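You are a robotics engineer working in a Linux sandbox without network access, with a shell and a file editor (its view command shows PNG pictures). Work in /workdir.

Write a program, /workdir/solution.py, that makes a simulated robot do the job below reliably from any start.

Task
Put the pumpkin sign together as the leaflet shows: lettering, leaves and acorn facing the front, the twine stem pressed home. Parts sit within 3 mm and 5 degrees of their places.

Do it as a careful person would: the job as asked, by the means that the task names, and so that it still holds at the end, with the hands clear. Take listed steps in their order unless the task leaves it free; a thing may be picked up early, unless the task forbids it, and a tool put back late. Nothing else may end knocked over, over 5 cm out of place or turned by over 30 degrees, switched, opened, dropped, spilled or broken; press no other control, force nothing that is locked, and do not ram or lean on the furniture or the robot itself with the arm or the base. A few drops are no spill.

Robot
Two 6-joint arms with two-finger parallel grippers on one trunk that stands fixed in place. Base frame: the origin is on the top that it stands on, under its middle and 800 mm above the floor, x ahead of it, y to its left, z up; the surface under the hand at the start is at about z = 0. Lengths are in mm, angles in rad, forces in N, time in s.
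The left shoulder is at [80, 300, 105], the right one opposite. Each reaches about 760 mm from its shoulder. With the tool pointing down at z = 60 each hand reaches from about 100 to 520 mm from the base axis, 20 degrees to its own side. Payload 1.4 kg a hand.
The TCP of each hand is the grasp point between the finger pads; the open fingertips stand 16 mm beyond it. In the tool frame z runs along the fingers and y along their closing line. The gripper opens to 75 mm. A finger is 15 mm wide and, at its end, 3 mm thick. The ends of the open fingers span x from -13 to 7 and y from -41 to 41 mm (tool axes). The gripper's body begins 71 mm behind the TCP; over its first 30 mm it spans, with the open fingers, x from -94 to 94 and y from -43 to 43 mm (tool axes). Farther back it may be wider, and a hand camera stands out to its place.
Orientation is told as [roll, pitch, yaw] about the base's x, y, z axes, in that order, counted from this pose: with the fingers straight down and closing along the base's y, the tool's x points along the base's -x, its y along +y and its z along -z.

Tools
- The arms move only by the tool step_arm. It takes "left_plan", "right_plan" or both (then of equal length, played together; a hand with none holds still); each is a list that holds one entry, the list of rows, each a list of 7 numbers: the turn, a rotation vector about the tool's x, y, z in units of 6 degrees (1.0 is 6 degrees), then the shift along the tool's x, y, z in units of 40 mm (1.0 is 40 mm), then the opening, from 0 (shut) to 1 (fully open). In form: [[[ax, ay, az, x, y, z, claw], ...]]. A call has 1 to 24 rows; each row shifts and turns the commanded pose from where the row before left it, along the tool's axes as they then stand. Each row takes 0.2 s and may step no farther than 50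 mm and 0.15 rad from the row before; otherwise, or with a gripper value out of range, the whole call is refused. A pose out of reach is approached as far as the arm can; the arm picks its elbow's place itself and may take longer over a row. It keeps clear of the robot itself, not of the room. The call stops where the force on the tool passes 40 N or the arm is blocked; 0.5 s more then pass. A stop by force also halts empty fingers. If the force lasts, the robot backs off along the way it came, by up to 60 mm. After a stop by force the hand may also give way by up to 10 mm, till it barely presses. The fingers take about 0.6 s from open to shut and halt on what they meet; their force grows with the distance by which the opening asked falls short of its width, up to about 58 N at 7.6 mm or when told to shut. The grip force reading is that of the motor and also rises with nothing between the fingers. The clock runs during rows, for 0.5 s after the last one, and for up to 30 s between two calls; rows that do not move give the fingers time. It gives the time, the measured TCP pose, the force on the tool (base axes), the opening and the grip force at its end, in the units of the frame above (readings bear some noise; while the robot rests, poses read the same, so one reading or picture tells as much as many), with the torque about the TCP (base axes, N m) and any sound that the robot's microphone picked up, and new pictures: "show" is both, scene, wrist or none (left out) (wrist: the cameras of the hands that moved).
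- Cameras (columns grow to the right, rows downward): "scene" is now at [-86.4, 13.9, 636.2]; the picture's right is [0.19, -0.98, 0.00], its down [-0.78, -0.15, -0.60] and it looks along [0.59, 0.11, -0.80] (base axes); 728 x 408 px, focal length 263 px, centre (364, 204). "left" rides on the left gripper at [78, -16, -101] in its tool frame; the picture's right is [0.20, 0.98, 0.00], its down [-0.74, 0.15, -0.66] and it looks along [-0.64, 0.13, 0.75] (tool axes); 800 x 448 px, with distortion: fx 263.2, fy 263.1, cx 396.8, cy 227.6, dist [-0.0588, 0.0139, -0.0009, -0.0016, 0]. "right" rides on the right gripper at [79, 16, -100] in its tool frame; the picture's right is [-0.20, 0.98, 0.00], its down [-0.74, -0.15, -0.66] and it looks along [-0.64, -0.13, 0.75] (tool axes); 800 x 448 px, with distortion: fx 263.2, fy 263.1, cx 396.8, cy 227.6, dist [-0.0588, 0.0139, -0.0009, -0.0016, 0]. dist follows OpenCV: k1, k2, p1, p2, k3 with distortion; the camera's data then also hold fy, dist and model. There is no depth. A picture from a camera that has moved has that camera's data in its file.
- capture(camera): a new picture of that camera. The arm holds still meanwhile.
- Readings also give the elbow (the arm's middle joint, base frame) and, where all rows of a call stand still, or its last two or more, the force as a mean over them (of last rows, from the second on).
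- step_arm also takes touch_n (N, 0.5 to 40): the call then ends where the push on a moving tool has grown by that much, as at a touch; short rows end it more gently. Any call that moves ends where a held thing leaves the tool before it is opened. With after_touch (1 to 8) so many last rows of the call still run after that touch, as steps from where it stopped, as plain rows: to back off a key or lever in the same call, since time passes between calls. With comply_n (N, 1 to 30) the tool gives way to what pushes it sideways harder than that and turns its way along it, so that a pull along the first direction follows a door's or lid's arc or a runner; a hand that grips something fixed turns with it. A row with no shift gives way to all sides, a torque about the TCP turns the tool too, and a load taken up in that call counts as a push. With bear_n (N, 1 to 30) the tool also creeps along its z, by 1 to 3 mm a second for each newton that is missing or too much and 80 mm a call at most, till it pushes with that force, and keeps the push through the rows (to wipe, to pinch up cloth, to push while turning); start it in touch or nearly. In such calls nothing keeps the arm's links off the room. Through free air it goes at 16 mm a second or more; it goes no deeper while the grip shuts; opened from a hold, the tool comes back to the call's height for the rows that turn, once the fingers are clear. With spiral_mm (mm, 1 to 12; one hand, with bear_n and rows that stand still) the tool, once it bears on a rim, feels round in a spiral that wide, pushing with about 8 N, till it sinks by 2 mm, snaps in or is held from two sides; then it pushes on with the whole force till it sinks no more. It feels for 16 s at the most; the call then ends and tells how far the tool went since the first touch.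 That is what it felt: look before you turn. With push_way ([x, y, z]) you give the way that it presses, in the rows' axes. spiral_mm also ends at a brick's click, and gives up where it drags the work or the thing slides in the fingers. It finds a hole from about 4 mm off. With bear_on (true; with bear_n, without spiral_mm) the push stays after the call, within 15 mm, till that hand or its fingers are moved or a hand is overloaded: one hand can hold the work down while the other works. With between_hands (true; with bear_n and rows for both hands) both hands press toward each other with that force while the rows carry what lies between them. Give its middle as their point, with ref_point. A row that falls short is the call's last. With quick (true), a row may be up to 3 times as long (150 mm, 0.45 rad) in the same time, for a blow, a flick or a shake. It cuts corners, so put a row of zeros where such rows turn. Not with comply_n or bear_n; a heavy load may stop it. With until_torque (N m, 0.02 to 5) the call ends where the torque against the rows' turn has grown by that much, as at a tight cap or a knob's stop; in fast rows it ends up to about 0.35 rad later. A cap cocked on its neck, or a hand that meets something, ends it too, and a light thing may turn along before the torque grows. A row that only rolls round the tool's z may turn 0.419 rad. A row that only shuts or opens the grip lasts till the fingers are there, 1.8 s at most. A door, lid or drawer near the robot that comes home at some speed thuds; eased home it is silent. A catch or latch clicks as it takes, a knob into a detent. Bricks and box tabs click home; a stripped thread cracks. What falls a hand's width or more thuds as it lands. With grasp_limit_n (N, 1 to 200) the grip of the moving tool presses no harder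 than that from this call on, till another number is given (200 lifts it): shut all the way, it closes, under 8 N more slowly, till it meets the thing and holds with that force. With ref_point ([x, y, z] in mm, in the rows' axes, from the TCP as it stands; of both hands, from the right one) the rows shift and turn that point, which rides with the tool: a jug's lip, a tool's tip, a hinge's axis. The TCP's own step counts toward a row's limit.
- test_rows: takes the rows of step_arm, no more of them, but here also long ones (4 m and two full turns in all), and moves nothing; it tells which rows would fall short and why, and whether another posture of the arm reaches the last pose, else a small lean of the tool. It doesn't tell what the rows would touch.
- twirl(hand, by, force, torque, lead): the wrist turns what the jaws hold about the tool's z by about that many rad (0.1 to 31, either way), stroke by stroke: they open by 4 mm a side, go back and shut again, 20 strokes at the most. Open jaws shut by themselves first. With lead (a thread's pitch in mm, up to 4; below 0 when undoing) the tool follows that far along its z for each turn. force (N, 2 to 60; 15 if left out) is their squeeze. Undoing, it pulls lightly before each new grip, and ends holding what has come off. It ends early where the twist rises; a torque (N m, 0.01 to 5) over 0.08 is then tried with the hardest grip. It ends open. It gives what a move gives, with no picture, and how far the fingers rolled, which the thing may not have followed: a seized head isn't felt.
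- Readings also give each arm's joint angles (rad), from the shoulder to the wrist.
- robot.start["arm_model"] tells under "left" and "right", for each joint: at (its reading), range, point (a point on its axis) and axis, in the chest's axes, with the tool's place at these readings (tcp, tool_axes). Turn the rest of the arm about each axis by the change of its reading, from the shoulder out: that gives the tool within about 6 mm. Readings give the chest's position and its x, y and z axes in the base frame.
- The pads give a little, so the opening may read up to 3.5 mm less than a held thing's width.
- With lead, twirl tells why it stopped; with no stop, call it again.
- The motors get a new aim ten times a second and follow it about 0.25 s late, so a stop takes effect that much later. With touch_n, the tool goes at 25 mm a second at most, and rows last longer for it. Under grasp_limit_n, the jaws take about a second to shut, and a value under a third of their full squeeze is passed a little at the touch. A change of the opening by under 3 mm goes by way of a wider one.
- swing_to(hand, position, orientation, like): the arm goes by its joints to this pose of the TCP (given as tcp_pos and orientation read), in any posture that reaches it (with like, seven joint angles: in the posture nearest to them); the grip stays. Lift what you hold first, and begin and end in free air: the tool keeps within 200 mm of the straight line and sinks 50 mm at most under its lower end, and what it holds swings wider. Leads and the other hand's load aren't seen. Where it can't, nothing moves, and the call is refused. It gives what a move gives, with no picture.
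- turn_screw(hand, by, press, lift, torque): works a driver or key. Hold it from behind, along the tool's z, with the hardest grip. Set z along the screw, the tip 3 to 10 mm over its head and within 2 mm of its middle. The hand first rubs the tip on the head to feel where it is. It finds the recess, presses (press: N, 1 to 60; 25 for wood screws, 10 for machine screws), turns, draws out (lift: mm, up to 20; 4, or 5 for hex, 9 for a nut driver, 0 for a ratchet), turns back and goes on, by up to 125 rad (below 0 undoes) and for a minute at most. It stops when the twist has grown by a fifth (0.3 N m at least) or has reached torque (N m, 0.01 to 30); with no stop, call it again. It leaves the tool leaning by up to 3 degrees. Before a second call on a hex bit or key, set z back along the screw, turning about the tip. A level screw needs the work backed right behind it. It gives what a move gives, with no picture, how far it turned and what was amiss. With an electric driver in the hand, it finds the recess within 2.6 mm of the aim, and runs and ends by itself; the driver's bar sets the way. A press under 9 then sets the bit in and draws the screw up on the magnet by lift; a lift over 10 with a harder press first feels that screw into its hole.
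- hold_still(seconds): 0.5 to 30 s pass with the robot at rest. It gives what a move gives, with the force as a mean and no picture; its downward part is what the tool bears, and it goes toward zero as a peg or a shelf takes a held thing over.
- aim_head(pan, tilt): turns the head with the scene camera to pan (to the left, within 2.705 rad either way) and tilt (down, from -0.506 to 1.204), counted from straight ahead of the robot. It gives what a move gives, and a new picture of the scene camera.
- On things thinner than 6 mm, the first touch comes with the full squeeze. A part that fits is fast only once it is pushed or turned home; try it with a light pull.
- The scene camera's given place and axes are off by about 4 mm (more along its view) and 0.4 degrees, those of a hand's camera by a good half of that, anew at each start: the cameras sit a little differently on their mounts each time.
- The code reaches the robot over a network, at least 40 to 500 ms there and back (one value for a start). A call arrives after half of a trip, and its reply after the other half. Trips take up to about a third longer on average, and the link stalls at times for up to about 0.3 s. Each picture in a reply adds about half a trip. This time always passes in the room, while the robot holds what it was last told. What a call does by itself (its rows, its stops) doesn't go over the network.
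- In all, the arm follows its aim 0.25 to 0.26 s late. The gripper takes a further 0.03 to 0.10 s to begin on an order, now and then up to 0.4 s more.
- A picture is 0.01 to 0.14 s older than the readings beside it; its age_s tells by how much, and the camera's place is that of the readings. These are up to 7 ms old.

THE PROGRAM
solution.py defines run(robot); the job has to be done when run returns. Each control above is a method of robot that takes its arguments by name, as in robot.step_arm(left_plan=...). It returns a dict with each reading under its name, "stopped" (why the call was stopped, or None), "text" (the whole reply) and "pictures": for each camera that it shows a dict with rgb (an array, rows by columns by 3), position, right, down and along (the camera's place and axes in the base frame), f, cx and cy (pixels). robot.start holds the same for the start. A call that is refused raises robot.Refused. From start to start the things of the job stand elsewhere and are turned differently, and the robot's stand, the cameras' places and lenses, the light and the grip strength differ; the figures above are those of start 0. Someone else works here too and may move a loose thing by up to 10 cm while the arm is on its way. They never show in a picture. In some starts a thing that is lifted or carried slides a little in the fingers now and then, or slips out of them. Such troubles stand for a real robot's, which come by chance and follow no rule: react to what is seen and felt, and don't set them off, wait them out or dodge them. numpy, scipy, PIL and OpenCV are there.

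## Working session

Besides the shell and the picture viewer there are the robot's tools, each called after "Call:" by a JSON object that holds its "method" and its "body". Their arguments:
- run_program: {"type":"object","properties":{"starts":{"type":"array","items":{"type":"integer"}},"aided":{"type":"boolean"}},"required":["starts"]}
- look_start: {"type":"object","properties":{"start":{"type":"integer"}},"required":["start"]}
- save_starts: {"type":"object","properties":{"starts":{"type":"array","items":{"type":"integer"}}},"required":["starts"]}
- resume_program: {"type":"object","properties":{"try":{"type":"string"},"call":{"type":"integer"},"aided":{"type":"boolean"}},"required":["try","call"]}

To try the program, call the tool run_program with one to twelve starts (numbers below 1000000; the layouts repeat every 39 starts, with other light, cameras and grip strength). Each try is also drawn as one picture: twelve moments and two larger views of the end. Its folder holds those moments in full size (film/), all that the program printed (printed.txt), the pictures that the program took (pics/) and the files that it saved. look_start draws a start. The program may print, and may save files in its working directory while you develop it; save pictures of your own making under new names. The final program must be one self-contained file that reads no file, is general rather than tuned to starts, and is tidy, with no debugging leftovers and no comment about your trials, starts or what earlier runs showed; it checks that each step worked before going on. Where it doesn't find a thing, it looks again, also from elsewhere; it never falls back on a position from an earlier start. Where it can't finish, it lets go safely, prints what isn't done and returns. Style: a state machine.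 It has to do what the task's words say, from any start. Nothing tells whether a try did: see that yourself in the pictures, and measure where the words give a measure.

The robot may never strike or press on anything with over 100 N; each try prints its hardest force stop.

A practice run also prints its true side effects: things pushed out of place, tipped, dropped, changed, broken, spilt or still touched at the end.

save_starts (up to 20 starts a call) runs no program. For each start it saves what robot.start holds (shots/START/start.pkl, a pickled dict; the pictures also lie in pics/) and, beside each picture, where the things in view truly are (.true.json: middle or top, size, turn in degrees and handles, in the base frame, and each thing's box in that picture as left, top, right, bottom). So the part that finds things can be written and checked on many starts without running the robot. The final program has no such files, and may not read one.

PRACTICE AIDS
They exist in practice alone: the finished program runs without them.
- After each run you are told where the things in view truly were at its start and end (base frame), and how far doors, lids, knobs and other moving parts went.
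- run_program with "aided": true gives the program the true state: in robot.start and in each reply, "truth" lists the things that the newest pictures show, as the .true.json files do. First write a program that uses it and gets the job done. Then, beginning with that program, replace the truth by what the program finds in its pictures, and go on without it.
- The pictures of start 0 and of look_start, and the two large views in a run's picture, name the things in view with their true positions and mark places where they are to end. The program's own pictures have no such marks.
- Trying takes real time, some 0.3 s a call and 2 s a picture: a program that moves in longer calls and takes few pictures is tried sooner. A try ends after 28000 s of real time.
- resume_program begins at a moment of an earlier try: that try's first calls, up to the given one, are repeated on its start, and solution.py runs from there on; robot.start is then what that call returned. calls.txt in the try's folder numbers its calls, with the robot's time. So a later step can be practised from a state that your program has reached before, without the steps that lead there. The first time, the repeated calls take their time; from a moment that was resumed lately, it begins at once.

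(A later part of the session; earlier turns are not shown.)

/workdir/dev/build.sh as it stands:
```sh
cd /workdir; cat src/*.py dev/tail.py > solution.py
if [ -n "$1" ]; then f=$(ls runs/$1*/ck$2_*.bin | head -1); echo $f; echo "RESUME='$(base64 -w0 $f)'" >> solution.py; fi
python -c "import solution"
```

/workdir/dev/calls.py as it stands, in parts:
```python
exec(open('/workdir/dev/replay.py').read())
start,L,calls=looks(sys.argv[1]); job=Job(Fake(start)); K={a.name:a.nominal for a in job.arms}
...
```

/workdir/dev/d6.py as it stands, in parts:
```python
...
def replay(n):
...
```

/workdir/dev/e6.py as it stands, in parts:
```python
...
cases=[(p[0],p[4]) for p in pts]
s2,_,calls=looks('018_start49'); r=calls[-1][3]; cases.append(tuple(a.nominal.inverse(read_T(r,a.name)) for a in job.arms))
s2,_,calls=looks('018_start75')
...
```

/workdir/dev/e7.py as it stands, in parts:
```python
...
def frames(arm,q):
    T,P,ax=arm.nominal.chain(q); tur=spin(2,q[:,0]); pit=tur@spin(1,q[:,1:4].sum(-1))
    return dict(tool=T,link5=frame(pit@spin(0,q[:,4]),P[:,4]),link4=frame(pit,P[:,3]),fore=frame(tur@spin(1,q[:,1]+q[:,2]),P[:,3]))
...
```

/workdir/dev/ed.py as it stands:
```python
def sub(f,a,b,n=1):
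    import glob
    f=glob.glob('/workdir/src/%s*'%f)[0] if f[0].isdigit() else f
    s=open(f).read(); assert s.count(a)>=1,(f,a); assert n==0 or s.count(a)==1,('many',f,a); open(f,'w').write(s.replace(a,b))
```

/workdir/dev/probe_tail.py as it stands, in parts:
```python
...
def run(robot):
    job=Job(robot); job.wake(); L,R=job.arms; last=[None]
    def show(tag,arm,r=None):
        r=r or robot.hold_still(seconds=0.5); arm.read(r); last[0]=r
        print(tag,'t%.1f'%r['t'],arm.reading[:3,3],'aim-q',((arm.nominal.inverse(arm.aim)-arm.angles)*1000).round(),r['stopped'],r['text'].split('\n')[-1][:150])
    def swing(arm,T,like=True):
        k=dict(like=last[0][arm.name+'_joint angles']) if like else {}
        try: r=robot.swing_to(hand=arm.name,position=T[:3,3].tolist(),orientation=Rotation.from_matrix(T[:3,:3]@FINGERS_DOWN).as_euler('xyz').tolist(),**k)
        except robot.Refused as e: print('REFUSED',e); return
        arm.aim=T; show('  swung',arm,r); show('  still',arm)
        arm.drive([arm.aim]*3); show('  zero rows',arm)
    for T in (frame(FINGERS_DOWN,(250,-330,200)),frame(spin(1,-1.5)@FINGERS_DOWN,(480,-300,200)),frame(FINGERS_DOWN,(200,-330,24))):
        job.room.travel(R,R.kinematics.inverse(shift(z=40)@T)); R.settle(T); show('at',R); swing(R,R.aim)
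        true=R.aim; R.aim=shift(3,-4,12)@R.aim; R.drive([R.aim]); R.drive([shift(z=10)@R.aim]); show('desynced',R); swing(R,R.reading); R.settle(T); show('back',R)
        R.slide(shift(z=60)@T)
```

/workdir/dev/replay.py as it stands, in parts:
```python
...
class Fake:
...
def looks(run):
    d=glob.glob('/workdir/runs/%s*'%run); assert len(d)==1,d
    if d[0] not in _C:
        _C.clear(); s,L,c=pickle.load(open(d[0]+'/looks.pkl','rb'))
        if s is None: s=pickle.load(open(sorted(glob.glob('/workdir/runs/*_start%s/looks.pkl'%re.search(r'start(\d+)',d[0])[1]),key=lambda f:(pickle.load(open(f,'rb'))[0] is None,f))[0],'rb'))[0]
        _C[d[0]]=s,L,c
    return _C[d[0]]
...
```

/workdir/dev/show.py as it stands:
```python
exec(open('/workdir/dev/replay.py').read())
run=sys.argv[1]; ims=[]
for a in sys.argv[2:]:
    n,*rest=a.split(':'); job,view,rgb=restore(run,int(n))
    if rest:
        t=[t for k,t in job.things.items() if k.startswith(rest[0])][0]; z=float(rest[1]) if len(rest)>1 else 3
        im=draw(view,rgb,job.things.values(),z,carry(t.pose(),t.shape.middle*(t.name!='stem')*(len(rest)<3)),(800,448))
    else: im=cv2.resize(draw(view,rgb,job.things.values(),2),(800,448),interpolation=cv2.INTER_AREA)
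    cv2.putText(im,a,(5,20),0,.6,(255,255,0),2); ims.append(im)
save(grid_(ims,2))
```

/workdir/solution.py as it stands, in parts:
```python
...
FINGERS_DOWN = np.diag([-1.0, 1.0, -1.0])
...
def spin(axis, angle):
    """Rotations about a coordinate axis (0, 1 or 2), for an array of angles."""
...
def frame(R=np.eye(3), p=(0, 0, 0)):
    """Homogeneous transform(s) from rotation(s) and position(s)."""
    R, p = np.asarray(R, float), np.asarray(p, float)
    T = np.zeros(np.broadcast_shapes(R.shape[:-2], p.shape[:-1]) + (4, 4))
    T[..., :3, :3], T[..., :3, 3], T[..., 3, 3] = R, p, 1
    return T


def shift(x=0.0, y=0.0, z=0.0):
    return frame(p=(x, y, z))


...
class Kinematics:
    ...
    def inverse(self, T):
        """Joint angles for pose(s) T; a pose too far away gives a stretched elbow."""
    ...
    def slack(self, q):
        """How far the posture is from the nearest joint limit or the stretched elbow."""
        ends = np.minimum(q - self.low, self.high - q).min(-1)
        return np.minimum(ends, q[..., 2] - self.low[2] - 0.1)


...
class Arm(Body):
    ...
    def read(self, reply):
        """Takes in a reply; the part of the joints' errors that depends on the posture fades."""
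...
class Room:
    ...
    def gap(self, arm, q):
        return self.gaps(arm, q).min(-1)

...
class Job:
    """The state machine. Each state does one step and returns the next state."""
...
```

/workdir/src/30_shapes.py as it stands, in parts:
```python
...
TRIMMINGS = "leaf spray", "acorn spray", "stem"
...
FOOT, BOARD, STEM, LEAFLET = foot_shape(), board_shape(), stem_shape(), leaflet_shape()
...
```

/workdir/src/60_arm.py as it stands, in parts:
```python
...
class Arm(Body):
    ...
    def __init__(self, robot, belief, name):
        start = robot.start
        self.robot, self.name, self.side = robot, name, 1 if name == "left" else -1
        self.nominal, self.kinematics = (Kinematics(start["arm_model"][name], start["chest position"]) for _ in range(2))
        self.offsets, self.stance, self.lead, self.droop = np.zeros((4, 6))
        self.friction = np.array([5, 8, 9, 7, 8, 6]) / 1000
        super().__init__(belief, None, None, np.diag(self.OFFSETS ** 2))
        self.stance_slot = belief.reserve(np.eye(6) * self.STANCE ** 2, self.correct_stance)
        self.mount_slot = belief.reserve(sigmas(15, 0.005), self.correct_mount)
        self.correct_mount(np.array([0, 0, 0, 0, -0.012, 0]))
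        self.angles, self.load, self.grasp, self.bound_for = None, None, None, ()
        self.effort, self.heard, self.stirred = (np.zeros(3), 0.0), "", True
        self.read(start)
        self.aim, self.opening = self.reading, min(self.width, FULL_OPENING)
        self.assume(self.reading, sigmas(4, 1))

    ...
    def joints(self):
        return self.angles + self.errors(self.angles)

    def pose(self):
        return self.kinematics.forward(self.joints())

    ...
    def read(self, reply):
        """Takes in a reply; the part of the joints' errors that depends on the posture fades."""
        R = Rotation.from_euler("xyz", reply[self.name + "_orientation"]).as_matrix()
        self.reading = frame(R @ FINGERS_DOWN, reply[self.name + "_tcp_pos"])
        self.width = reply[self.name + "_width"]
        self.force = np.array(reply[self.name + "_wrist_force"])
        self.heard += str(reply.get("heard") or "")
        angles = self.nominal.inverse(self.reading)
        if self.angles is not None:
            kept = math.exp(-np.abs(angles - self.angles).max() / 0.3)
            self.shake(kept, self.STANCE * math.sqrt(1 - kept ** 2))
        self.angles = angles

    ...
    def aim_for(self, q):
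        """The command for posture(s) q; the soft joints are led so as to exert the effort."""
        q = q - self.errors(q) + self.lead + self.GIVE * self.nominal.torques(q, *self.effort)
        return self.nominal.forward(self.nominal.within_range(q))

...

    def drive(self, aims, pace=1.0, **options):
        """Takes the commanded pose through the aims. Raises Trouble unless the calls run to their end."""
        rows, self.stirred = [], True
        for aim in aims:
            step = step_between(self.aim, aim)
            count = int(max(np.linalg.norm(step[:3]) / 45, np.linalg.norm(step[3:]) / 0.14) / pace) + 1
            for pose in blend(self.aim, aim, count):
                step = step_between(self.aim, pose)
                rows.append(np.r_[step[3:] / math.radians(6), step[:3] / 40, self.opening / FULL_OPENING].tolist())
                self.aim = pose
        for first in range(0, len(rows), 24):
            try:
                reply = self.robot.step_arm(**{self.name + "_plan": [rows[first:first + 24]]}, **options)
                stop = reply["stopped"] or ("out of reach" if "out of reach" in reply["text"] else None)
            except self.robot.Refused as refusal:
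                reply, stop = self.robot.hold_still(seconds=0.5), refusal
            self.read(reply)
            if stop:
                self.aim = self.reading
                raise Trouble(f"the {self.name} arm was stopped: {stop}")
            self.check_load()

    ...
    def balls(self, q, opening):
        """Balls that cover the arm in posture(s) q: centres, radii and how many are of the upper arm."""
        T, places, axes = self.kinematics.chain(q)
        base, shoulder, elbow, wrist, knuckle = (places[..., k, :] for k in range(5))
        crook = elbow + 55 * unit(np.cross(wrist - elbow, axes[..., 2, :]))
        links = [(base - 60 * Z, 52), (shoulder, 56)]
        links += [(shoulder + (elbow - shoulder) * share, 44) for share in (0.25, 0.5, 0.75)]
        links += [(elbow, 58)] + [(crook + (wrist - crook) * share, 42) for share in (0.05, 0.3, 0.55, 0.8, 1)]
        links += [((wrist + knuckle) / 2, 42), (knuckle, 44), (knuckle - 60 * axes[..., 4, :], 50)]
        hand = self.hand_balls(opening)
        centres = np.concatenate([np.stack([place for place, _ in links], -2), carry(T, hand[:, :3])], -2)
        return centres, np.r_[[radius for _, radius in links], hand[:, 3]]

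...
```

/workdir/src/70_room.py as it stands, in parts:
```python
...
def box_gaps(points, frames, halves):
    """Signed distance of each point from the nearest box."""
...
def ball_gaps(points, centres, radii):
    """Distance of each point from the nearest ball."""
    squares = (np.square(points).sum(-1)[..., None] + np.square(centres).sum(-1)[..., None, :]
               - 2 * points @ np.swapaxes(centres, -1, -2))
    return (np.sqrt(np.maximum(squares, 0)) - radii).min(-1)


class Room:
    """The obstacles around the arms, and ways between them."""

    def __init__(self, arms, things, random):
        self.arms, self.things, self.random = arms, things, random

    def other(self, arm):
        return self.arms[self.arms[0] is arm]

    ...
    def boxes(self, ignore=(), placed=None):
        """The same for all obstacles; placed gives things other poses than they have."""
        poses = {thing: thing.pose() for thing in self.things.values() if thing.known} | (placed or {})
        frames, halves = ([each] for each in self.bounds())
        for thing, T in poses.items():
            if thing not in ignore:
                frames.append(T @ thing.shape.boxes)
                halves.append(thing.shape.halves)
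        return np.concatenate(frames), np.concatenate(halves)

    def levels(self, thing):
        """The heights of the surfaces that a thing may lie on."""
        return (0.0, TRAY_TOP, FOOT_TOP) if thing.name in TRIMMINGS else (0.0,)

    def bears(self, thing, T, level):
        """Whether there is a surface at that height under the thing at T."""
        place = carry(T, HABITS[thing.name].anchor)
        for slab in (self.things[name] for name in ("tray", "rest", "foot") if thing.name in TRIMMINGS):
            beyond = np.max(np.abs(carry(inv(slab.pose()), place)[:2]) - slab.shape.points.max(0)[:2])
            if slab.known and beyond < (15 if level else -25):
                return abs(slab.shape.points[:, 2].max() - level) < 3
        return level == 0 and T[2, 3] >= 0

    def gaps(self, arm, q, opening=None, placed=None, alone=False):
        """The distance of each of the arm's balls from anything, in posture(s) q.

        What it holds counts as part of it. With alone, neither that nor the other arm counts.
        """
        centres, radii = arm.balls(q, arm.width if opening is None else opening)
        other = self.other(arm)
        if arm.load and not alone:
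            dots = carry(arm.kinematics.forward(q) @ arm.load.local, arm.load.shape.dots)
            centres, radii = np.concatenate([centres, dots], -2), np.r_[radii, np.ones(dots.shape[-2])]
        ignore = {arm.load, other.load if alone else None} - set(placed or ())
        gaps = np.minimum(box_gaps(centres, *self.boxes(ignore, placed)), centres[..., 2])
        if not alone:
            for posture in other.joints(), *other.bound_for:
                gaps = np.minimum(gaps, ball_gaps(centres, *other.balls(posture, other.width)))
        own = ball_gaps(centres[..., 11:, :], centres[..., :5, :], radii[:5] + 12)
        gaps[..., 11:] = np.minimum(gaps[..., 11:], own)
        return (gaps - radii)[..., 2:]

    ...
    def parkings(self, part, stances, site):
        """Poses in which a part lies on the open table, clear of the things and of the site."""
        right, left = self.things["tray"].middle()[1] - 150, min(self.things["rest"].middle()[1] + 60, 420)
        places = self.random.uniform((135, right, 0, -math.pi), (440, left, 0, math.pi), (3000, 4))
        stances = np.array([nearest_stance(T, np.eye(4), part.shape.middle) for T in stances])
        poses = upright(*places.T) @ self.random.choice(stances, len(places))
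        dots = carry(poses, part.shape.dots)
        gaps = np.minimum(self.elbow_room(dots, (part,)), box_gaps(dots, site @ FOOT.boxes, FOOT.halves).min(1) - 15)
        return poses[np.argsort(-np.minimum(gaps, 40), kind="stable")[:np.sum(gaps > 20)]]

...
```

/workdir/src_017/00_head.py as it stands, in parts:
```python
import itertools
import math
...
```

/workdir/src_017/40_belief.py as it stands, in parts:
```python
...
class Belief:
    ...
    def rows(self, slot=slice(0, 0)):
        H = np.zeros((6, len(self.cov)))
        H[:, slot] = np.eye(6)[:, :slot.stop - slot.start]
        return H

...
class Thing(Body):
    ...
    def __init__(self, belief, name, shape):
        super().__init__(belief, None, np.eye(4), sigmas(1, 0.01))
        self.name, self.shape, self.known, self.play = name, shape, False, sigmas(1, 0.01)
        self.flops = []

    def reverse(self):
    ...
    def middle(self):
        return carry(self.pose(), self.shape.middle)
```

```bash
cd /workdir && sh dev/build.sh; cat runs/020*/printed.txt | tr -s ' ' | cut -c1-200
```

```text
Traceback (most recent call last):
 File "solution.py", line 2220, in run
 job.room.travel(R,R.kinematics.inverse(shift(z=40)@T)); R.settle(T); show('at',R); swing(R,R.aim)
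 ~~~~~~~~~~~~~~~^^^^^^^^^^^^^^^^^^^^^^^^^^^^^^^^^^^^^^^
 File "solution.py", line 1272, in travel
 raise Trouble(f"the {arm.name} arm finds no free way")
<run_path>.Trouble: the right arm finds no free way
```

```bash
cd /workdir && python - <<'E'
exec(open('dev/ed.py').read())
sub('dev/probe_tail.py','(frame(FINGERS_DOWN,(250,-330,200)),frame(spin(1,-1.5)@FINGERS_DOWN,(480,-300,200)),frame(FINGERS_DOWN,(200,-330,24)))','(frame(spin(1,-0.5)@FINGERS_DOWN,(330,-300,130)),frame(spin(1,-1.5)@FINGERS_DOWN,(480,-300,220)),frame(spin(2,1.2)@spin(1,-0.2)@FINGERS_DOWN,(200,-150,32)))')
exec(open('dev/replay.py').read())
job=Job(Fake(looks('018_start49')[0])); R=job.arms[1]
for T in (frame(spin(1,-0.5)@FINGERS_DOWN,(330,-300,130)),frame(spin(1,-1.5)@FINGERS_DOWN,(480,-300,220)),frame(spin(2,1.2)@spin(1,-0.2)@FINGERS_DOWN,(200,-150,32))):
    for z in 0,40,60: q=R.kinematics.inverse(shift(z=z)@T); print(R.kinematics.slack(q).round(2),job.room.gap(R,q).round(),end='; ')
E
cat src/*.py dev/probe_tail.py > solution.py; python -c "import solution"
```

```text
0.68 55.0; 0.52 72.0; 0.45 79.0; 0.64 117.0; 0.78 122.0; 0.86 122.0; 0.68 -7.0; 0.56 9.0; 0.48 21.0; 
```

```bash
cd /workdir && sed -i 's/(200,-150,32)/(185,-40,32)/' dev/probe_tail.py && cat src/*.py dev/probe_tail.py > solution.py; python - <<'E'
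exec(open('dev/replay.py').read())
job=Job(Fake(looks('018_start49')[0])); R=job.arms[1]
T=frame(spin(2,1.2)@spin(1,-0.2)@FINGERS_DOWN,(185,-40,32))
for z in 0,40,60: q=R.kinematics.inverse(shift(z=z)@T); print(R.kinematics.slack(q).round(2),job.room.gap(R,q).round(),end='; ')
E
```

```text
0.77 15.0; 0.61 55.0; 0.53 75.0; 
```

Call:
{"method": "run_program", "body": {"starts": [49]}}

```text
start 49: the program ran to its end; ended at 87 s after 68 calls; force stops 0; side effects: none; picture: runs/021_start49/film.png
truly, at the start (base frame, mm): slotted sign foot middle [219.0, 136.0, 16.0], turned -67.0 degrees; pumpkin-shaped sign board middle [337.0, 365.0, 87.0], turned -84.0 degrees; acorn spray middle [355.0, 106.0, 16.0], turned -27.0 degrees; leaf spray middle [273.0, -96.0, 51.0], turned -76.0 degrees; twine stem middle [367.0, -17.0, 39.0], turned 14.0 degrees; fabric maple leaf middle [402.0, -302.0, 0.0], its own corners [[419.0, -342.0, 0.0], [423.0, -264.0, 0.0], [379.0, -258.0, 0.0], [374.0, -343.0, 0.0]], 100% lying open; sign rest middle [337.0, 366.0, 14.0], turned -84.0 degrees; fabric maple leaf middle [517.0, -335.0, 0.0], its own corners [[538.0, -374.0, 0.0], [535.0, -295.0, 0.0], [490.0, -294.0, 0.0], [493.0, -379.0, 0.0]], 100% lying open; fabric maple leaf middle [332.0, -401.0, 0.0], its own corners [[334.0, -445.0, 0.0], [366.0, -372.0, 0.0], [326.0, -351.0, 0.0], [292.0, -430.0, 0.0]], 100% lying open; fabric maple leaf middle [265.0, -313.0, 0.0], its own corners [[306.0, -299.0, 0.0], [228.0, -289.0, 0.0], [219.0, -333.0, 0.0], [304.0, -344.0, 0.0]], 100% lying open; fabric maple leaf middle [447.0, -437.0, 0.0], its own corners [[452.0, -481.0, 0.0], [479.0, -407.0, 0.0], [438.0, -388.0, 0.0], [408.0, -468.0, 0.0]],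 100% lying open; sign leaflet middle [591.0, 155.0, 133.0], turned -90.0 degrees; large pine cone middle [625.0, -284.0, 31.0], turned 0.0 degrees; sign trimmings board middle [332.0, -82.0, 13.0], turned -76.0 degrees; fabric maple leaf middle [565.0, -469.0, 0.0], its own corners [[532.0, -440.0, 0.0], [562.0, -513.0, 0.0], [605.0, -498.0, 0.0], [572.0, -419.0, 0.0]], 100% lying open; fabric maple leaf middle [259.0, -508.0, 0.0], its own corners [[302.0, -509.0, 0.0], [233.0, -472.0, 0.0], [209.0, -510.0, 0.0], [285.0, -550.0, 0.0]], 100% lying open
truly, at the end (base frame, mm): slotted sign foot middle [219.0, 136.0, 16.0], turned -67.0 degrees; pumpkin-shaped sign board middle [337.0, 365.0, 87.0], turned -84.0 degrees; acorn spray middle [355.0, 106.0, 16.0], turned -27.0 degrees; leaf spray middle [273.0, -96.0, 51.0], turned -76.0 degrees; twine stem middle [367.0, -17.0, 39.0], turned 14.0 degrees; sign trimmings board middle [332.0, -82.0, 13.0], turned -76.0 degrees; middle bench drawer middle [157.0, 110.0, -131.0], slid to 0.0 (shut 0.0, open 360.0); fabric maple leaf middle [265.0, -313.0, 0.0], its own corners [[306.0, -299.0, 0.0], [228.0, -289.0, 0.0], [219.0, -333.0, 0.0], [304.0, -344.0, 0.0]], 100% lying open; fabric maple leaf middle [402.0, -302.0, 0.0], its own corners [[419.0, -342.0, 0.0], [423.0, -264.0, 0.0], [379.0, -258.0, 0.0], [374.0, -343.0, 0.0]], 100% lying open; sign rest middle [337.0, 366.0, 14.0], turned -84.0 degrees; mini pumpkin middle [330.0, 595.0, 36.0], turned -5.0 degrees; fabric maple leaf middle [332.0, -401.0, 0.0], its own corners [[334.0, -445.0, 0.0], [366.0, -372.0, 0.0], [326.0, -351.0, 0.0], [292.0, -430.0, 0.0]], 100% lying open; tall foam gourd middle [320.0, 667.0, 75.0], turned -76.0 degrees; wooden crate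 middle [300.0, 660.0, 55.0], turned 0.0 degrees; mini pumpkin middle [477.0, 580.0, 36.0], turned -47.0 degrees; sign leaflet middle [591.0, 155.0, 133.0], turned -90.0 degrees
truly, parts that move: middle bench drawer slides from 0 (shut) to 360 (open) mm: 0 at the start, 0 to 0 on the way, 0 at the end
m-q [ 4. -7.  7. -9.  1. -5.] None head pan, tilt: [0.002, 0.972]
desynced t28.6 [ 330.  -300.1  135.8] aim-q [-13.  10. -69.  48.  -8. -20.] None head pan, tilt: [0.002, 0.972]
  swung t29.7 [ 330.  -300.5  135.7] aim-q [ 0.  0. -0.  0. -2.  0.] None head pan, tilt: [0.002, 0.972]
  still t30.8 [ 330.  -300.5  135.7] aim-q [ 0.  0. -0.  0. -2.  0.] None head pan, tilt: [0.002, 0.972]
  zero rows t33.1 [ 330.  -300.4  135.7] aim-q [-0.  0. -0.  0. -2. -0.] None head pan, tilt: [0.002, 0.972]
back t35.0 [ 331.6 -299.7  130.8] aim-q [ 0.  4.  8. -8.  1.  0.] None head pan, tilt: [0.002, 0.972]
at t47.8 [ 481.8 -299.   222.6] aim-q [  0.   4. -11.  -3.   6.  -2.] None head pan, tilt: [0.002, 0.972]
  swung t48.6 [ 481.9 -299.8  222.8] aim-q [  2.   3. -10.  -3.   5.  -2.] None head pan, tilt: [0.002, 0.972]
  still t49.7 [ 481.9 -299.7  223. ] aim-q [  1.   4. -10.  -2.   5.  -2.] None head pan, tilt: [0.002, 0.972]
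  zero rows t52.0 [ 482.  -299.7  223.2] aim-q [ 3.  4. -9. -3.  8. -2.] None head pan, tilt: [0.002, 0.972]
desynced t54.9 [ 484.  -299.5  229.4] aim-q [-14.  -8. -57.  47. -11.  -3.] None head pan, tilt: [0.002, 0.972]
  swung t55.7 [ 483.9 -299.8  228.9] aim-q [ 1. -0. -2.  2. -0. -0.] None head pan, tilt: [0.002, 0.972]
  still t56.8 [ 483.9 -299.8  229. ] aim-q [ 1. -0. -2.  2. -0. -0.] None head pan, tilt: [0.002, 0.972]
  zero rows t59.1 [ 483.9 -299.8  229. ] aim-q [ 1. -0. -2.  2. -0. -0.] None head pan, tilt: [0.002, 0.972]
back t61.8 [ 481.9 -300.3  222.7] aim-q [  3.   7.  10. -12.   9.  -1.] None head pan, tilt: [0.002, 0.972]
at t71.9 [184.1 -39.5  34.1] aim-q [ 2. -2.  5.  2. -2. -2.] None head pan, tilt: [0.002, 0.972]
  swung t72.7 [183.5 -39.5  33.7] aim-q [ 0. -2.  2.  4. -2. -3.] None head pan, tilt: [0.002, 0.972]
  still t73.8 [183.5 -39.5  33.7] aim-q [ 0. -2.  2.  4. -2. -3.] None head pan, tilt: [0.002, 0.972]
  zero rows t76.1 [183.5 -39.5  33.7] aim-q [ 0. -2.  2.  4. -2. -3.] None head pan, tilt: [0.002, 0.972]
desynced t79.0 [181.8 -44.3  37.1] aim-q [-13. -36. -37.  54.  -5. -16.] None head pan, tilt: [0.002, 0.972]
  swung t79.8 [181.7 -44.3  37.3] aim-q [-0.  0.  0. -1. -0. -1.] None head pan, tilt: [0.002, 0.972]
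  still t80.9 [181.6 -44.3  37.3] aim-q [-1.  1.  0. -1. -0. -2.] None head pan, tilt: [0.002, 0.972]
  zero rows t83.2 [181.6 -44.3  37.3] aim-q [-1.  1.  0. -1. -0. -2.] None head pan, tilt: [0.002, 0.972]
back t85.1 [184.4 -39.2  33.5] aim-q [-1.  8.  4. -4.  4. -3.] None head pan, tilt: [0.002, 0.972]
```

```bash
cd /workdir && sh dev/build.sh; cat runs/021*/printed.txt | tr -s ' ' | sed 's/head pan.*//' | cut -c1-200
```

```text
at t21.6 [ 330.7 -300.1 130.3] aim-q [ 4. -7. 8. -10. 1. -5.] None 
 swung t22.4 [ 330.7 -300.1 130.3] aim-q [ 4. -7. 8. -10. 1. -5.] None 
 still t23.5 [ 330.7 -300.1 130.2] aim-q [ 4. -7. 8. -10. 1. -5.] None 
 zero rows t25.8 [ 330.6 -300.1 130.1] aim-q [ 4. -7. 7. -9. 1. -5.] None 
desynced t28.6 [ 330. -300.1 135.8] aim-q [-13. 10. -69. 48. -8. -20.] None 
 swung t29.7 [ 330. -300.5 135.7] aim-q [ 0. 0. -0. 0. -2. 0.] None 
 still t30.8 [ 330. -300.5 135.7] aim-q [ 0. 0. -0. 0. -2. 0.] None 
 zero rows t33.1 [ 330. -300.4 135.7] aim-q [-0. 0. -0. 0. -2. -0.] None 
back t35.0 [ 331.6 -299.7 130.8] aim-q [ 0. 4. 8. -8. 1. 0.] None 
at t47.8 [ 481.8 -299. 222.6] aim-q [ 0. 4. -11. -3. 6. -2.] None 
 swung t48.6 [ 481.9 -299.8 222.8] aim-q [ 2. 3. -10. -3. 5. -2.] None 
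 still t49.7 [ 481.9 -299.7 223. ] aim-q [ 1. 4. -10. -2. 5. -2.] None 
 zero rows t52.0 [ 482. -299.7 223.2] aim-q [ 3. 4. -9. -3. 8. -2.] None 
desynced t54.9 [ 484. -299.5 229.4] aim-q [-14. -8. -57. 47. -11. -3.] None 
 swung t55.7 [ 483.9 -299.8 228.9] aim-q [ 1. -0. -2. 2. -0. -0.] None 
 still t56.8 [ 483.9 -299.8 229. ] aim-q [ 1. -0. -2. 2. -0. -0.] None 
 zero rows t59.1 [ 483.9 -299.8 229. ] aim-q [ 1. -0. -2. 2. -0. -0.] None 
back t61.8 [ 481.9 -300.3 222.7] aim-q [ 3. 7. 10. -12. 9. -1.] None 
at t71.9 [184.1 -39.5 34.1] aim-q [ 2. -2. 5. 2. -2. -2.] None 
 swung t72.7 [183.5 -39.5 33.7] aim-q [ 0. -2. 2. 4. -2. -3.] None 
 still t73.8 [183.5 -39.5 33.7] aim-q [ 0. -2. 2. 4. -2. -3.] None 
 zero rows t76.1 [183.5 -39.5 33.7] aim-q [ 0. -2. 2. 4. -2. -3.] None 
desynced t79.0 [181.8 -44.3 37.1] aim-q [-13. -36. -37. 54. -5. -16.] None 
 swung t79.8 [181.7 -44.3 37.3] aim-q [-0. 0. 0. -1. -0. -1.] None 
 still t80.9 [181.6 -44.3 37.3] aim-q [-1. 1. 0. -1. -0. -2.] None 
 zero rows t83.2 [181.6 -44.3 37.3] aim-q [-1. 1. 0. -1. -0. -2.] None 
back t85.1 [184.4 -39.2 33.5] aim-q [-1. 8. 4. -4. 4. -3.] None 
```

```bash
cd /workdir && for s in 93 66; do d=runs/018_start$s; grep "TROUBLE\|take\|pick\|detour\|!!\|inspect\|site \[\|discover acorn\|set down" $d/log.txt | cut -c1-140 | awk 'NR>0' | tail -42; echo; done
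```

```text
 233 465 take right stem width 4.5 6 miss [ 0.25 -0.09  0.92  0.    0.   -0.01]
 245 482 set down [ 0.02  0.77  1.05 -0.01  0.   -0.  ] [-0.2 -0.2  2.6]
 256 499 pick (np.float64(1.9133941189049244), 'right', 20)
 268 517 take right stem width 17.9 20 miss [ 0.14  0.32 -0.45 -0.    0.   -0.  ]
 315 566 !! None snap False
 340 600 inspect acorn spray [514.98  83.66  20.  ]
 343 605    discover acorn spray 0.5 0.14 0.69 [498.69  55.95  24.02] [-0.72 -0.53 -0.44]
 346 611    discover acorn spray 0.59 0.27 0.56 [501.94  42.6   34.74] [ 0.92  0.4  -0.  ]
 349 621 inspect acorn spray [499.54  48.33  16.79]
 352 639    discover acorn spray 0.48 0.18 0.82 [494.71  34.22  41.75] [0.46 0.59 0.66]
 355 646    discover acorn spray 0.5 0.05 0.84 [487.02  17.05  41.38] [-0.78 -0.29  0.56]
 355 646 inspect acorn spray [691.26 423.9   20.96]
 360 663 inspect acorn spray [494.17 175.34  28.77]
 363 672    discover acorn spray 0.58 0.08 0.4 [499.4  165.96  11.27] [-0.82 -0.57  0.04]
 366 679    discover acorn spray 0.58 0.1 0.62 [498.38 149.67  28.08] [-0.91 -0.39  0.12]
 371 695 inspect acorn spray [ 476.92 -170.67   29.72]
 374 713    discover acorn spray 0.45 0.11 0.42 [ 508.86 -123.95   43.29] [-0.37 -0.71  0.6 ]
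 377 721    discover acorn spray 0.65 0.06 0.81 [476.47 -24.24  31.71] [-0.6  -0.45  0.66]
 377 721 inspect acorn spray [ 235.08 -149.17   53.65]
 381 734    discover acorn spray 0.84 0.52 0.84 [ 231.5  -143.89   22.72] [0.35 0.85 0.38]
 384 745 pick None
 387 749 detour None
 390 753 pick None
 393 756 detour None
 396 759 pick None
 399 763 detour None
 402 767 pick None
 402 767 TROUBLE there is no way to pick up the acorn spray
 405 771 pick None
 405 771 TROUBLE there is no way to pick up the acorn spray
 408 775 pick None
 408 775 TROUBLE there is no way to pick up the acorn spray
 411 778 pick None
 411 778 TROUBLE there is no way to pick up the acorn spray
 414 782 pick None
 414 782 TROUBLE there is no way to pick up the acorn spray
 417 786 pick None
 417 786 TROUBLE there is no way to pick up the acorn spray
 420 790 pick None
 420 790 TROUBLE there is no way to pick up the acorn spray
 423 794 pick None
 423 794 TROUBLE there is no way to pick up the acorn spray

  17  35 inspect acorn spray [205.29  -1.24  45.77]
  20  56    discover acorn spray 0.73 0.29 1.0 [214.7   -8.1   27.21] [-0.64  0.71  0.3 ]
  23  67 inspect stem [448.03  75.63  10.03]
  31  88 inspect leaf spray [271.8   -9.32  51.82]
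  38 108 site [170.   0.   0.]
  41 123 detour ('right', 5, array([ 457.16, -136.38,    7.89]))
  56 148 take right acorn spray width 5.9 5 miss [-0.19  0.65  0.47 -0.   -0.   -0.  ]
  67 163 set down [-0.14  0.94 -1.69  0.01  0.01  0.  ] [-0.3 -0.2  3.8]
  77 179 pick (np.float64(3.0), 'left', 29.5)
  87 192 take left foot width 29.4 29.5 miss [-0.24 -0.35  0.59  0.    0.    0.  ]
 101 212 set down [ 1.32  0.45 -0.26  0.01 -0.    0.  ] [ 0.7 -1.3  5.4]
 111 227 pick (np.float64(0.8617361613043351), 'left', 18)
 123 246 take left board width 17.8 18 miss [ 0.47 -0.13  0.85 -0.    0.    0.  ]
 153 293 take right board width 17.8 18 miss [-0.5   0.   -0.24  0.   -0.    0.  ]
 222 384 pick (np.float64(2.96), 'left', 20)
 235 403 take left stem width 18.6 20 miss [-0.31  0.24  0.22 -0.    0.   -0.  ]
 278 450 !! None snap False
 296 475 pick (np.float64(2.2767368171586586), 'left', 5)
 307 498 TROUBLE the acorn spray is not where it was
 314 514 pick (np.float64(1.812913917663808), 'left', 5)
 325 541 TROUBLE the acorn spray is not where it was
 331 556 pick (np.float64(1.7849127524352815), 'left', 5)
 342 580 TROUBLE the acorn spray is not where it was
 349 596 pick (np.float64(1.3103708432045327), 'left', 5)
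 360 621 TROUBLE the acorn spray is not where it was
 366 636 pick (np.float64(1.2848257779073098), 'left', 5)
 377 662 TROUBLE the acorn spray is not where it was
 384 678 pick (np.float64(0.979255512900161), 'left', 5)
 387 682 detour ('right', 5, array([398.  , 205.16,   7.45]))
 399 700 take right acorn spray width 6.5 5 miss [ 0.01  0.09 -0.07  0.    0.   -0.  ]
 411 715 set down [-0.78  1.48 -0.47  0.01  0.    0.  ] [-2.1 -6.9  1.4]
 423 735 pick (np.float64(2.856), 'left', 5)
 435 752 take left acorn spray width 5.7 5 miss [ 0.97  0.19 -0.01 -0.    0.   -0.  ]
 489 819 pick (np.float64(2.936), 'right', 5)
 500 839 take right leaf spray width 5.7 5 miss [ 0.44  0.55  0.34 -0.    0.   -0.  ]
```

```bash
cd /workdir && grep "TROUBLE\|take\|pick\|detour\|!!\|site \[\|discover acorn\|set down\|MISSED" runs/018_start93/log.txt | awk '$1<340' | cut -c1-150 | tail -32; awk '$1>=296 && $1<=326' runs/018_start66/log.txt | grep look | cut -c1-130; cat runs/018_start93/printed.txt | head -3
```

```text
  20  49    discover acorn spray 0.55 0.2 0.69 [494.85  41.67  40.87] [0.37 0.5  0.78]
  23  56    discover acorn spray 0.44 0.11 0.9 [489.24  22.85  49.55] [-0.17  0.53  0.83]
  45 119    discover acorn spray 0.39 0.1 1.0 [ 624.68 -197.82   11.42] [-0.55 -0.73 -0.41]
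  48 129    discover acorn spray 0.31 0.05 1.0 [ 611.56 -201.7    31.03] [0.09 0.82 0.57]
  54 150    discover acorn spray 0.54 0.2 0.35 [ 510.17 -131.67   34.4 ] [-0.86 -0.51 -0.04]
  57 157    discover acorn spray 0.6 0.11 0.33 [ 508.97 -114.54   37.66] [-0.66 -0.59  0.46]
  64 192    discover acorn spray 0.7 0.19 0.52 [486.76  21.72   5.65] [-0.63 -0.78 -0.03]
  68 208    look 19 right foot:0.93/0.26/0.7 rest:0.89/0.23/0.8 MISSED acorn spray
  72 219    look 20 right tray:0.94/0.18/1.4 foot:0.96/0.21/1.5 MISSED acorn spray
  75 223    look 21 right foot:0.97/0.41/1.6 MISSED acorn spray
  78 230    look 22 right leafl:1.00/0.60/0.5 MISSED acorn spray
  82 240    discover acorn spray 0.74 0.32 0.41 [496.54  74.96  22.95] [ 0.41 -0.79  0.45]
  90 267    look 25 left foot:0.97/0.29/2.2 leafl:1.00/0.39/1.2 MISSED acorn spray
  96 277 site [240.   0.   0.]
 100 290 pick (np.float64(3.0), 'left', 29.5)
 118 318 take left foot width 29.4 29.5 miss [ 0.66 -1.3   0.54  0.   -0.    0.  ]
 131 335 set down [ 0.33  0.6   5.67  0.   -0.    0.01] [ 1.4 -3.2  8.2]
 141 348 pick (np.float64(2.396023634072683), 'right', 18)
 161 379 take right board width 17.8 18 miss [ 0.66 -0.05 -0.23 -0.    0.   -0.  ]
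 218 444 pick (np.float64(1.0811365690379493), 'right', 6)
 221 448 detour ('right', 6, array([387.62, -74.33,  11.15]))
 233 465 take right stem width 4.5 6 miss [ 0.25 -0.09  0.92  0.    0.   -0.01]
 242 478    look 61 right tray:0.96/0.76/0.5 board:0.86/0.20/0.8 stem:0.81/0.01/0.5 leafl:0.99/0.60/1.0 MISSED foot
 245 482 set down [ 0.02  0.77  1.05 -0.01  0.   -0.  ] [-0.2 -0.2  2.6]
 256 499 pick (np.float64(1.9133941189049244), 'right', 20)
 268 517 take right stem width 17.9 20 miss [ 0.14  0.32 -0.45 -0.    0.   -0.  ]
 315 566 !! None snap False
 296 475    look 76 right acorn:0.72/0.21/1.4 leafl:1.00/0.88/1.0 
 301 487    look 77 left tray:0.98/0.47/1.3 acorn:0.68/0.09/2.7 
 306 498    look 78 left tray:0.98/0.73/1.7 MISSED acorn spray
 307 498    look 79 left tray:0.98/0.73/0.1 MISSED acorn spray
 314 514    look 80 right tray:0.99/0.43/2.0 acorn:0.75/0.18/2.1 
 319 528    look 81 left tray:0.96/0.35/1.4 acorn:0.67/0.11/2.0 
 324 541    look 82 left tray:0.99/0.67/0.6 MISSED acorn spray
 325 541    look 83 left tray:0.99/0.68/0.1 MISSED acorn spray
there is no way to pick up the acorn spray
there is no way to pick up the acorn spray
there is no way to pick up the acorn spray
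```

```bash
cd /workdir && python dev/show.py 018_start66 76:acorn:4 77:acorn:4 78:acorn:3 80:acorn:4 && cp v/a.jpg v/b.jpg; python dev/show.py 018_start93 0 22:acorn:3 $(grep -A1 "discover acorn spray 0.84" runs/018_start93/log.txt | grep -o "look [0-9]*" | cut -c6-):acorn:2 $(grep "look" runs/018_start93/log.txt | tail -1| grep -o "look [0-9]*" | cut -c6-):acorn:2; python -c "
import cv2,numpy as np
a=np.concatenate([cv2.imread('v/b.jpg'),cv2.imread('v/a.jpg')]); cv2.imwrite('v/a.jpg',cv2.resize(a,None,fx=.85,fy=.85,interpolation=cv2.INTER_AREA))"
```

```text
(no output)
```

View /workdir/v/a.jpg

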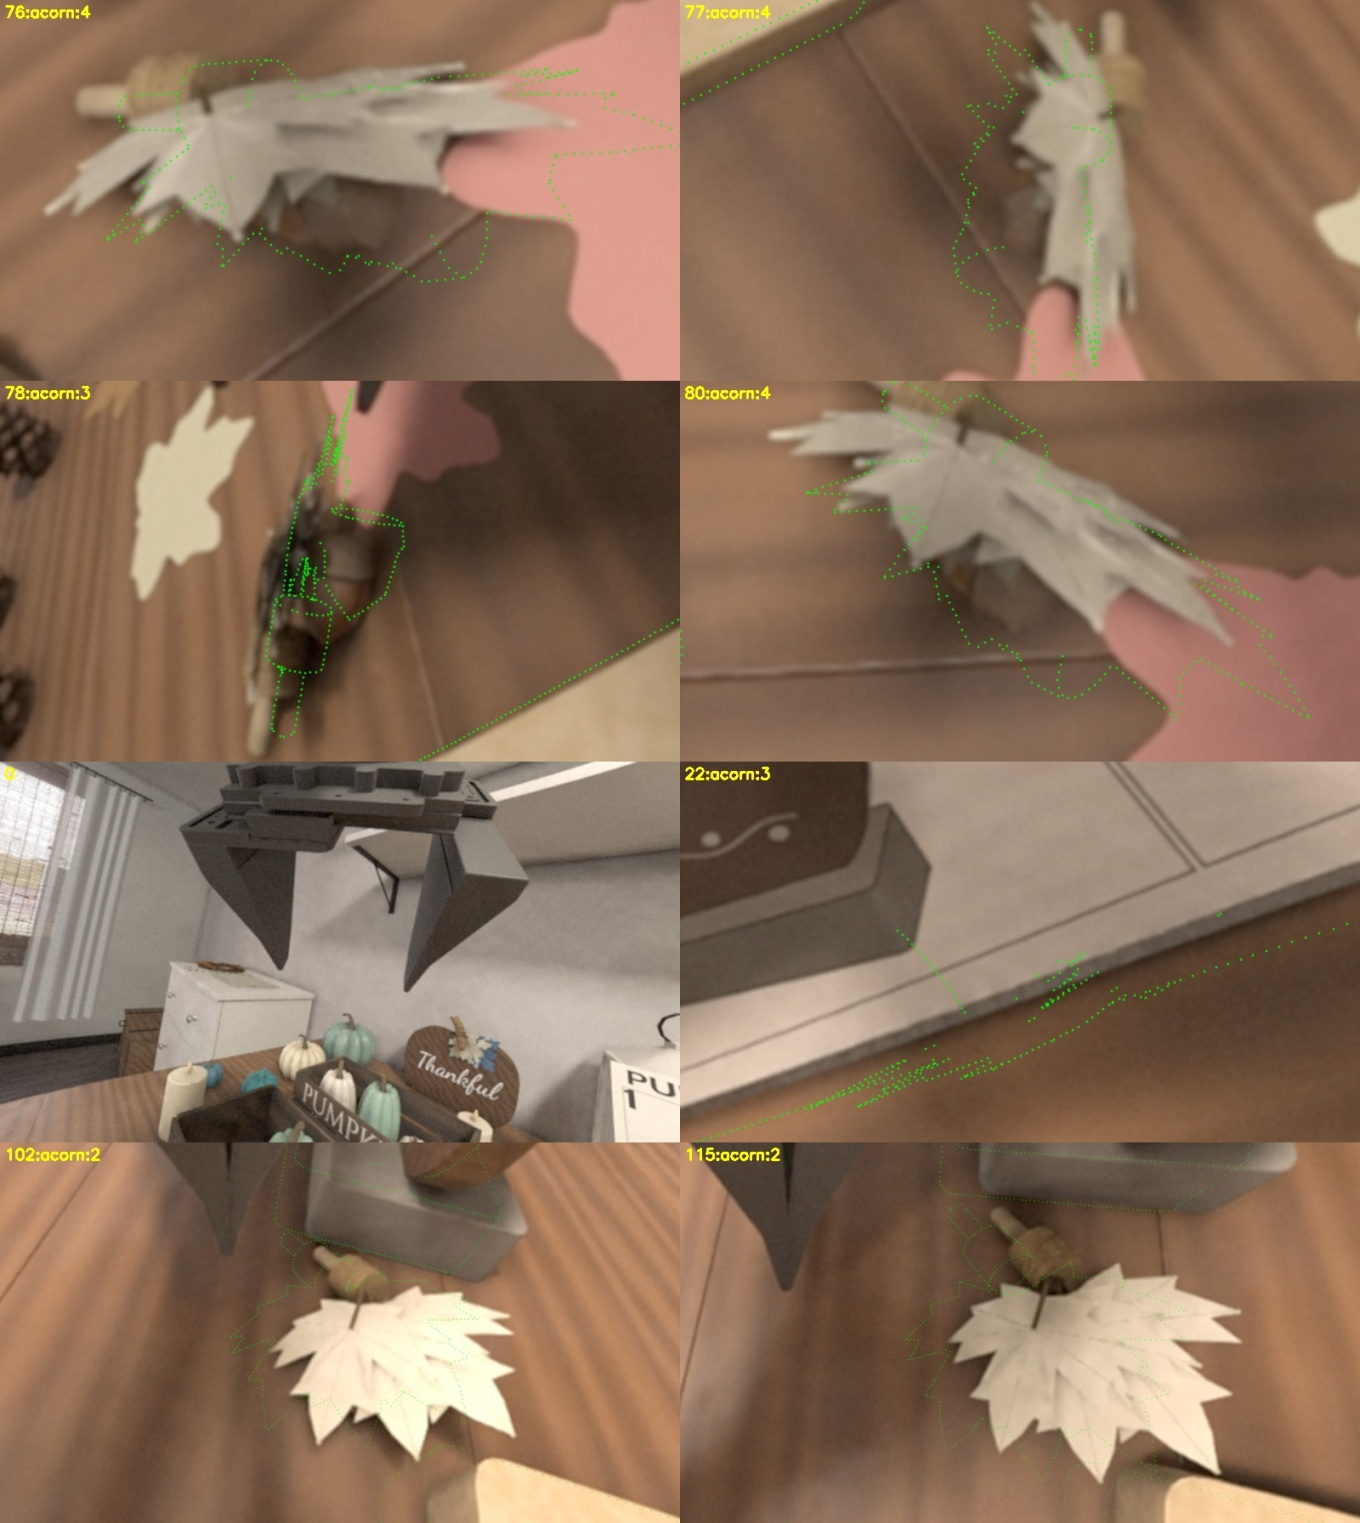

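```bash
cd /workdir && python - <<'E'
exec(open('dev/ed.py').read())
# --- arm: re-anchoring
sub('60','''self.effort, self.heard, self.stirred = (np.zeros(3), 0.0), "", True''','''self.effort, self.heard, self.stirred, self.adrift = (np.zeros(3), 0.0), "", True, False''')
sub('60','''        self.width = reply[self.name + "_width"]
''','''        self.width, self.posture = reply[self.name + "_width"], reply[self.name + "_joint angles"]
''')
sub('60','''    def drive(self, aims, pace=1.0, **options):
        """Takes the commanded pose through the aims. Raises Trouble unless the calls run to their end."""
        rows, self.stirred = [], True
''','''    def anchor(self):
        """Names the commanded pose outright, since a stop leaves it unknown."""
        aim = self.aim_for(self.joints())
        orientation = Rotation.from_matrix(aim[:3, :3] @ FINGERS_DOWN).as_euler("xyz")
        with contextlib.suppress(self.robot.Refused):
            self.read(self.robot.swing_to(hand=self.name, position=aim[:3, 3].tolist(),
                                          orientation=orientation.tolist(), like=list(self.posture)))
            self.aim, self.adrift = aim, False

    def drive(self, aims, pace=1.0):
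        """Takes the commanded pose through the aims. Raises Trouble unless the calls run to their end."""
        if self.adrift:
            self.anchor()
        rows, self.stirred = [], True
''')
sub('60','''[rows[first:first + 24]]}, **options)''','''[rows[first:first + 24]]})''')
sub('00','import itertools','import contextlib\nimport itertools')
sub('60','''        """Balls that cover the arm in posture(s) q: centres, radii and how many are of the upper arm."""''','''        """The centres and radii of balls that cover the arm in posture(s) q, from the base to the fingers."""''')
# --- room
sub('70','''                gaps = np.minimum(gaps, ball_gaps(centres, *other.balls(posture, other.width)))
''','''                theirs, sizes = other.balls(posture, other.width)
                gaps = np.minimum(gaps, ball_gaps(centres, theirs, sizes + shyness(sizes)) - shyness(radii))
''')
sub('70','''class Room:''','''def shyness(radii):
    """The further room that the robot keeps between its upper arms and forearms and the other arm."""
    return 20.0 * (np.arange(len(radii)) < 10)


class Room:''')
sub('70','''                halves.append(thing.shape.halves)
''','''                halves.append(thing.shape.halves)
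        board = self.things["board"]
        if board.lost and board not in ignore:
            frames.append(frame(p=[board.middle() * (1, 1, 0)]))
            halves.append([(190, 190, 180)])
''')
sub('70','''        """The same for all obstacles; placed gives things other poses than they have."""''','''        """The same for all obstacles, and for wherever a lost board may be; placed gives things other poses."""''')
sub('70','''self.things["tray"].middle()[1] - 150,''','''self.things["tray"].middle()[1] - 90,''')
sub('70','''    def bears(self, thing, T, level):''','''    def from_leaflet(self, thing, points):
        """How far points of a trimming are from the leaflet, whose paper and pictures look like one."""
        leaflet = self.things["leaflet"]
        if thing.name in TRIMMINGS and leaflet.known:
            return box_gaps(points, leaflet.pose() @ LEAFLET.boxes, LEAFLET.halves)
        return np.full(len(points), math.inf)

    def bears(self, thing, T, level):''')
sub('40','''        self.flops = []
''','''        self.flops, self.lost = [], False
''')
E
grep -n "def plausible" -A12 src/50_vision.py; cat dev/r3.py | head -30 | cut -c1-200
```

```text
82:    def plausible(self):
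83-        return self.support > 0.62 or (self.support > 0.5 and self.quality() > 0.7)
84-
85-    def convincing(self):
86-        return self.share > 0.4 and self.support > 0.65 and self.quality() > 0.88
87-
88-
89-NOT_IN_SIGHT = Sighting(np.eye(4), np.zeros((6, 6)), np.zeros(6), 0.0, 0.0, 1.0, 0.0)
90-
91-
92-class Marks:
93-    """Points on a mesh's visible edges, with their outward normals in the picture."""
94-
exec(open('/workdir/dev/replay.py').read()); exec(open('/workdir/dev/harness.py').read()); exec(open('/workdir/dev/data.py').read()); exec(open('/workdir/dev/lay.py').read())
job=Job(type("F",(),dict(start=pickle.load(open('/workdir/shots/0/start.pkl','rb'))))); R=job.room; TH=R.things
for a in job.arms: a.angles=STOWED*(a.side,1,1,1,1,1)
ST={73:resting((-0.64, 0.71, 0.3), 9),66:resting((0.34, 0.85, 0.41), 11),99:resting((0, -1, -0.16), 9.7)}; ST[63]=ST[66]; ST[37]=ST[73]
def setup(n):
    T=layout(n); P=truth_poses(T.values())
    if 'rest' not in P: P['rest']=upright(*P['board'][:2,3],0,yaw_of(P['board']))
    if 'tray' not in P: P['tray']=P['leaf spray']@shift(10,60,0); P['tray'][2,3]=0
    P.setdefault('leaflet',upright(P['tray'][0,3]+235-96,(P['rest'][1,3]+P['tray'][1,3])/2+15,3,-1.57)@turned(0,-LEAFLET_LEAN))
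    P['board']=P['rest']@shift(z=7); P['leaf spray']=P['tray']@shift(-10,-60,25)
    for k,S in(('acorn spray',None),('twine stem',shift(z=11.6)@turned(0,1.635))):
        t=T[k]
        if t['tilt']<10: continue
        S=ST[t['tilt']] if S is None else S; S=turned(2,math.radians(t['yaw'])-yaw_of(S))@S; sh=TH[NAMES[k]].shape
        P[NAMES[k]]=frame(p=(np.array(t['centre'])-carry(S,sh.middle))*(1,1,0))@S
    for k,t in TH.items(): t.restart(P[k],sigmas(1,.01)); t.known=True
    return P
def dry(n):
    setup(n); t0=time.time(); job.site=None; job.detours.clear(); job.lay_out(); row='%d %d,%d'%(n,*job.site[:2,3]); job.locate=lambda p:None; S=sigmas(1,.01); note=[]
    job.grab=lambda arm,g:note.append(arm.name[0]); job.hands.lift=lambda a:None; job.eyes.look=lambda a:None
    job.hands.twist=lambda arm,T:(job.part.restart(T,S),note.append('tw'))
    state=job.choose
    for _ in range(60):
        name=state.__name__
        if name=='review': break
        if name=='deliver':
            p=job.part
            if job.stopover is not None: p.restart(job.stopover,S); row+=' | D%s %s(%d %d)'%(p.name[:2],note[-1],*job.stopover[:2,3]); job.stopover=None
            else:
                PL=job.planner(p); m,arm,g=PL.best_pick(p.pose()); row+=' | %s %s%.1f%s'%(p.name[:2],arm.name[0],m,'' if PL.placing(arm,[g]).max()>1 else '>')
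```

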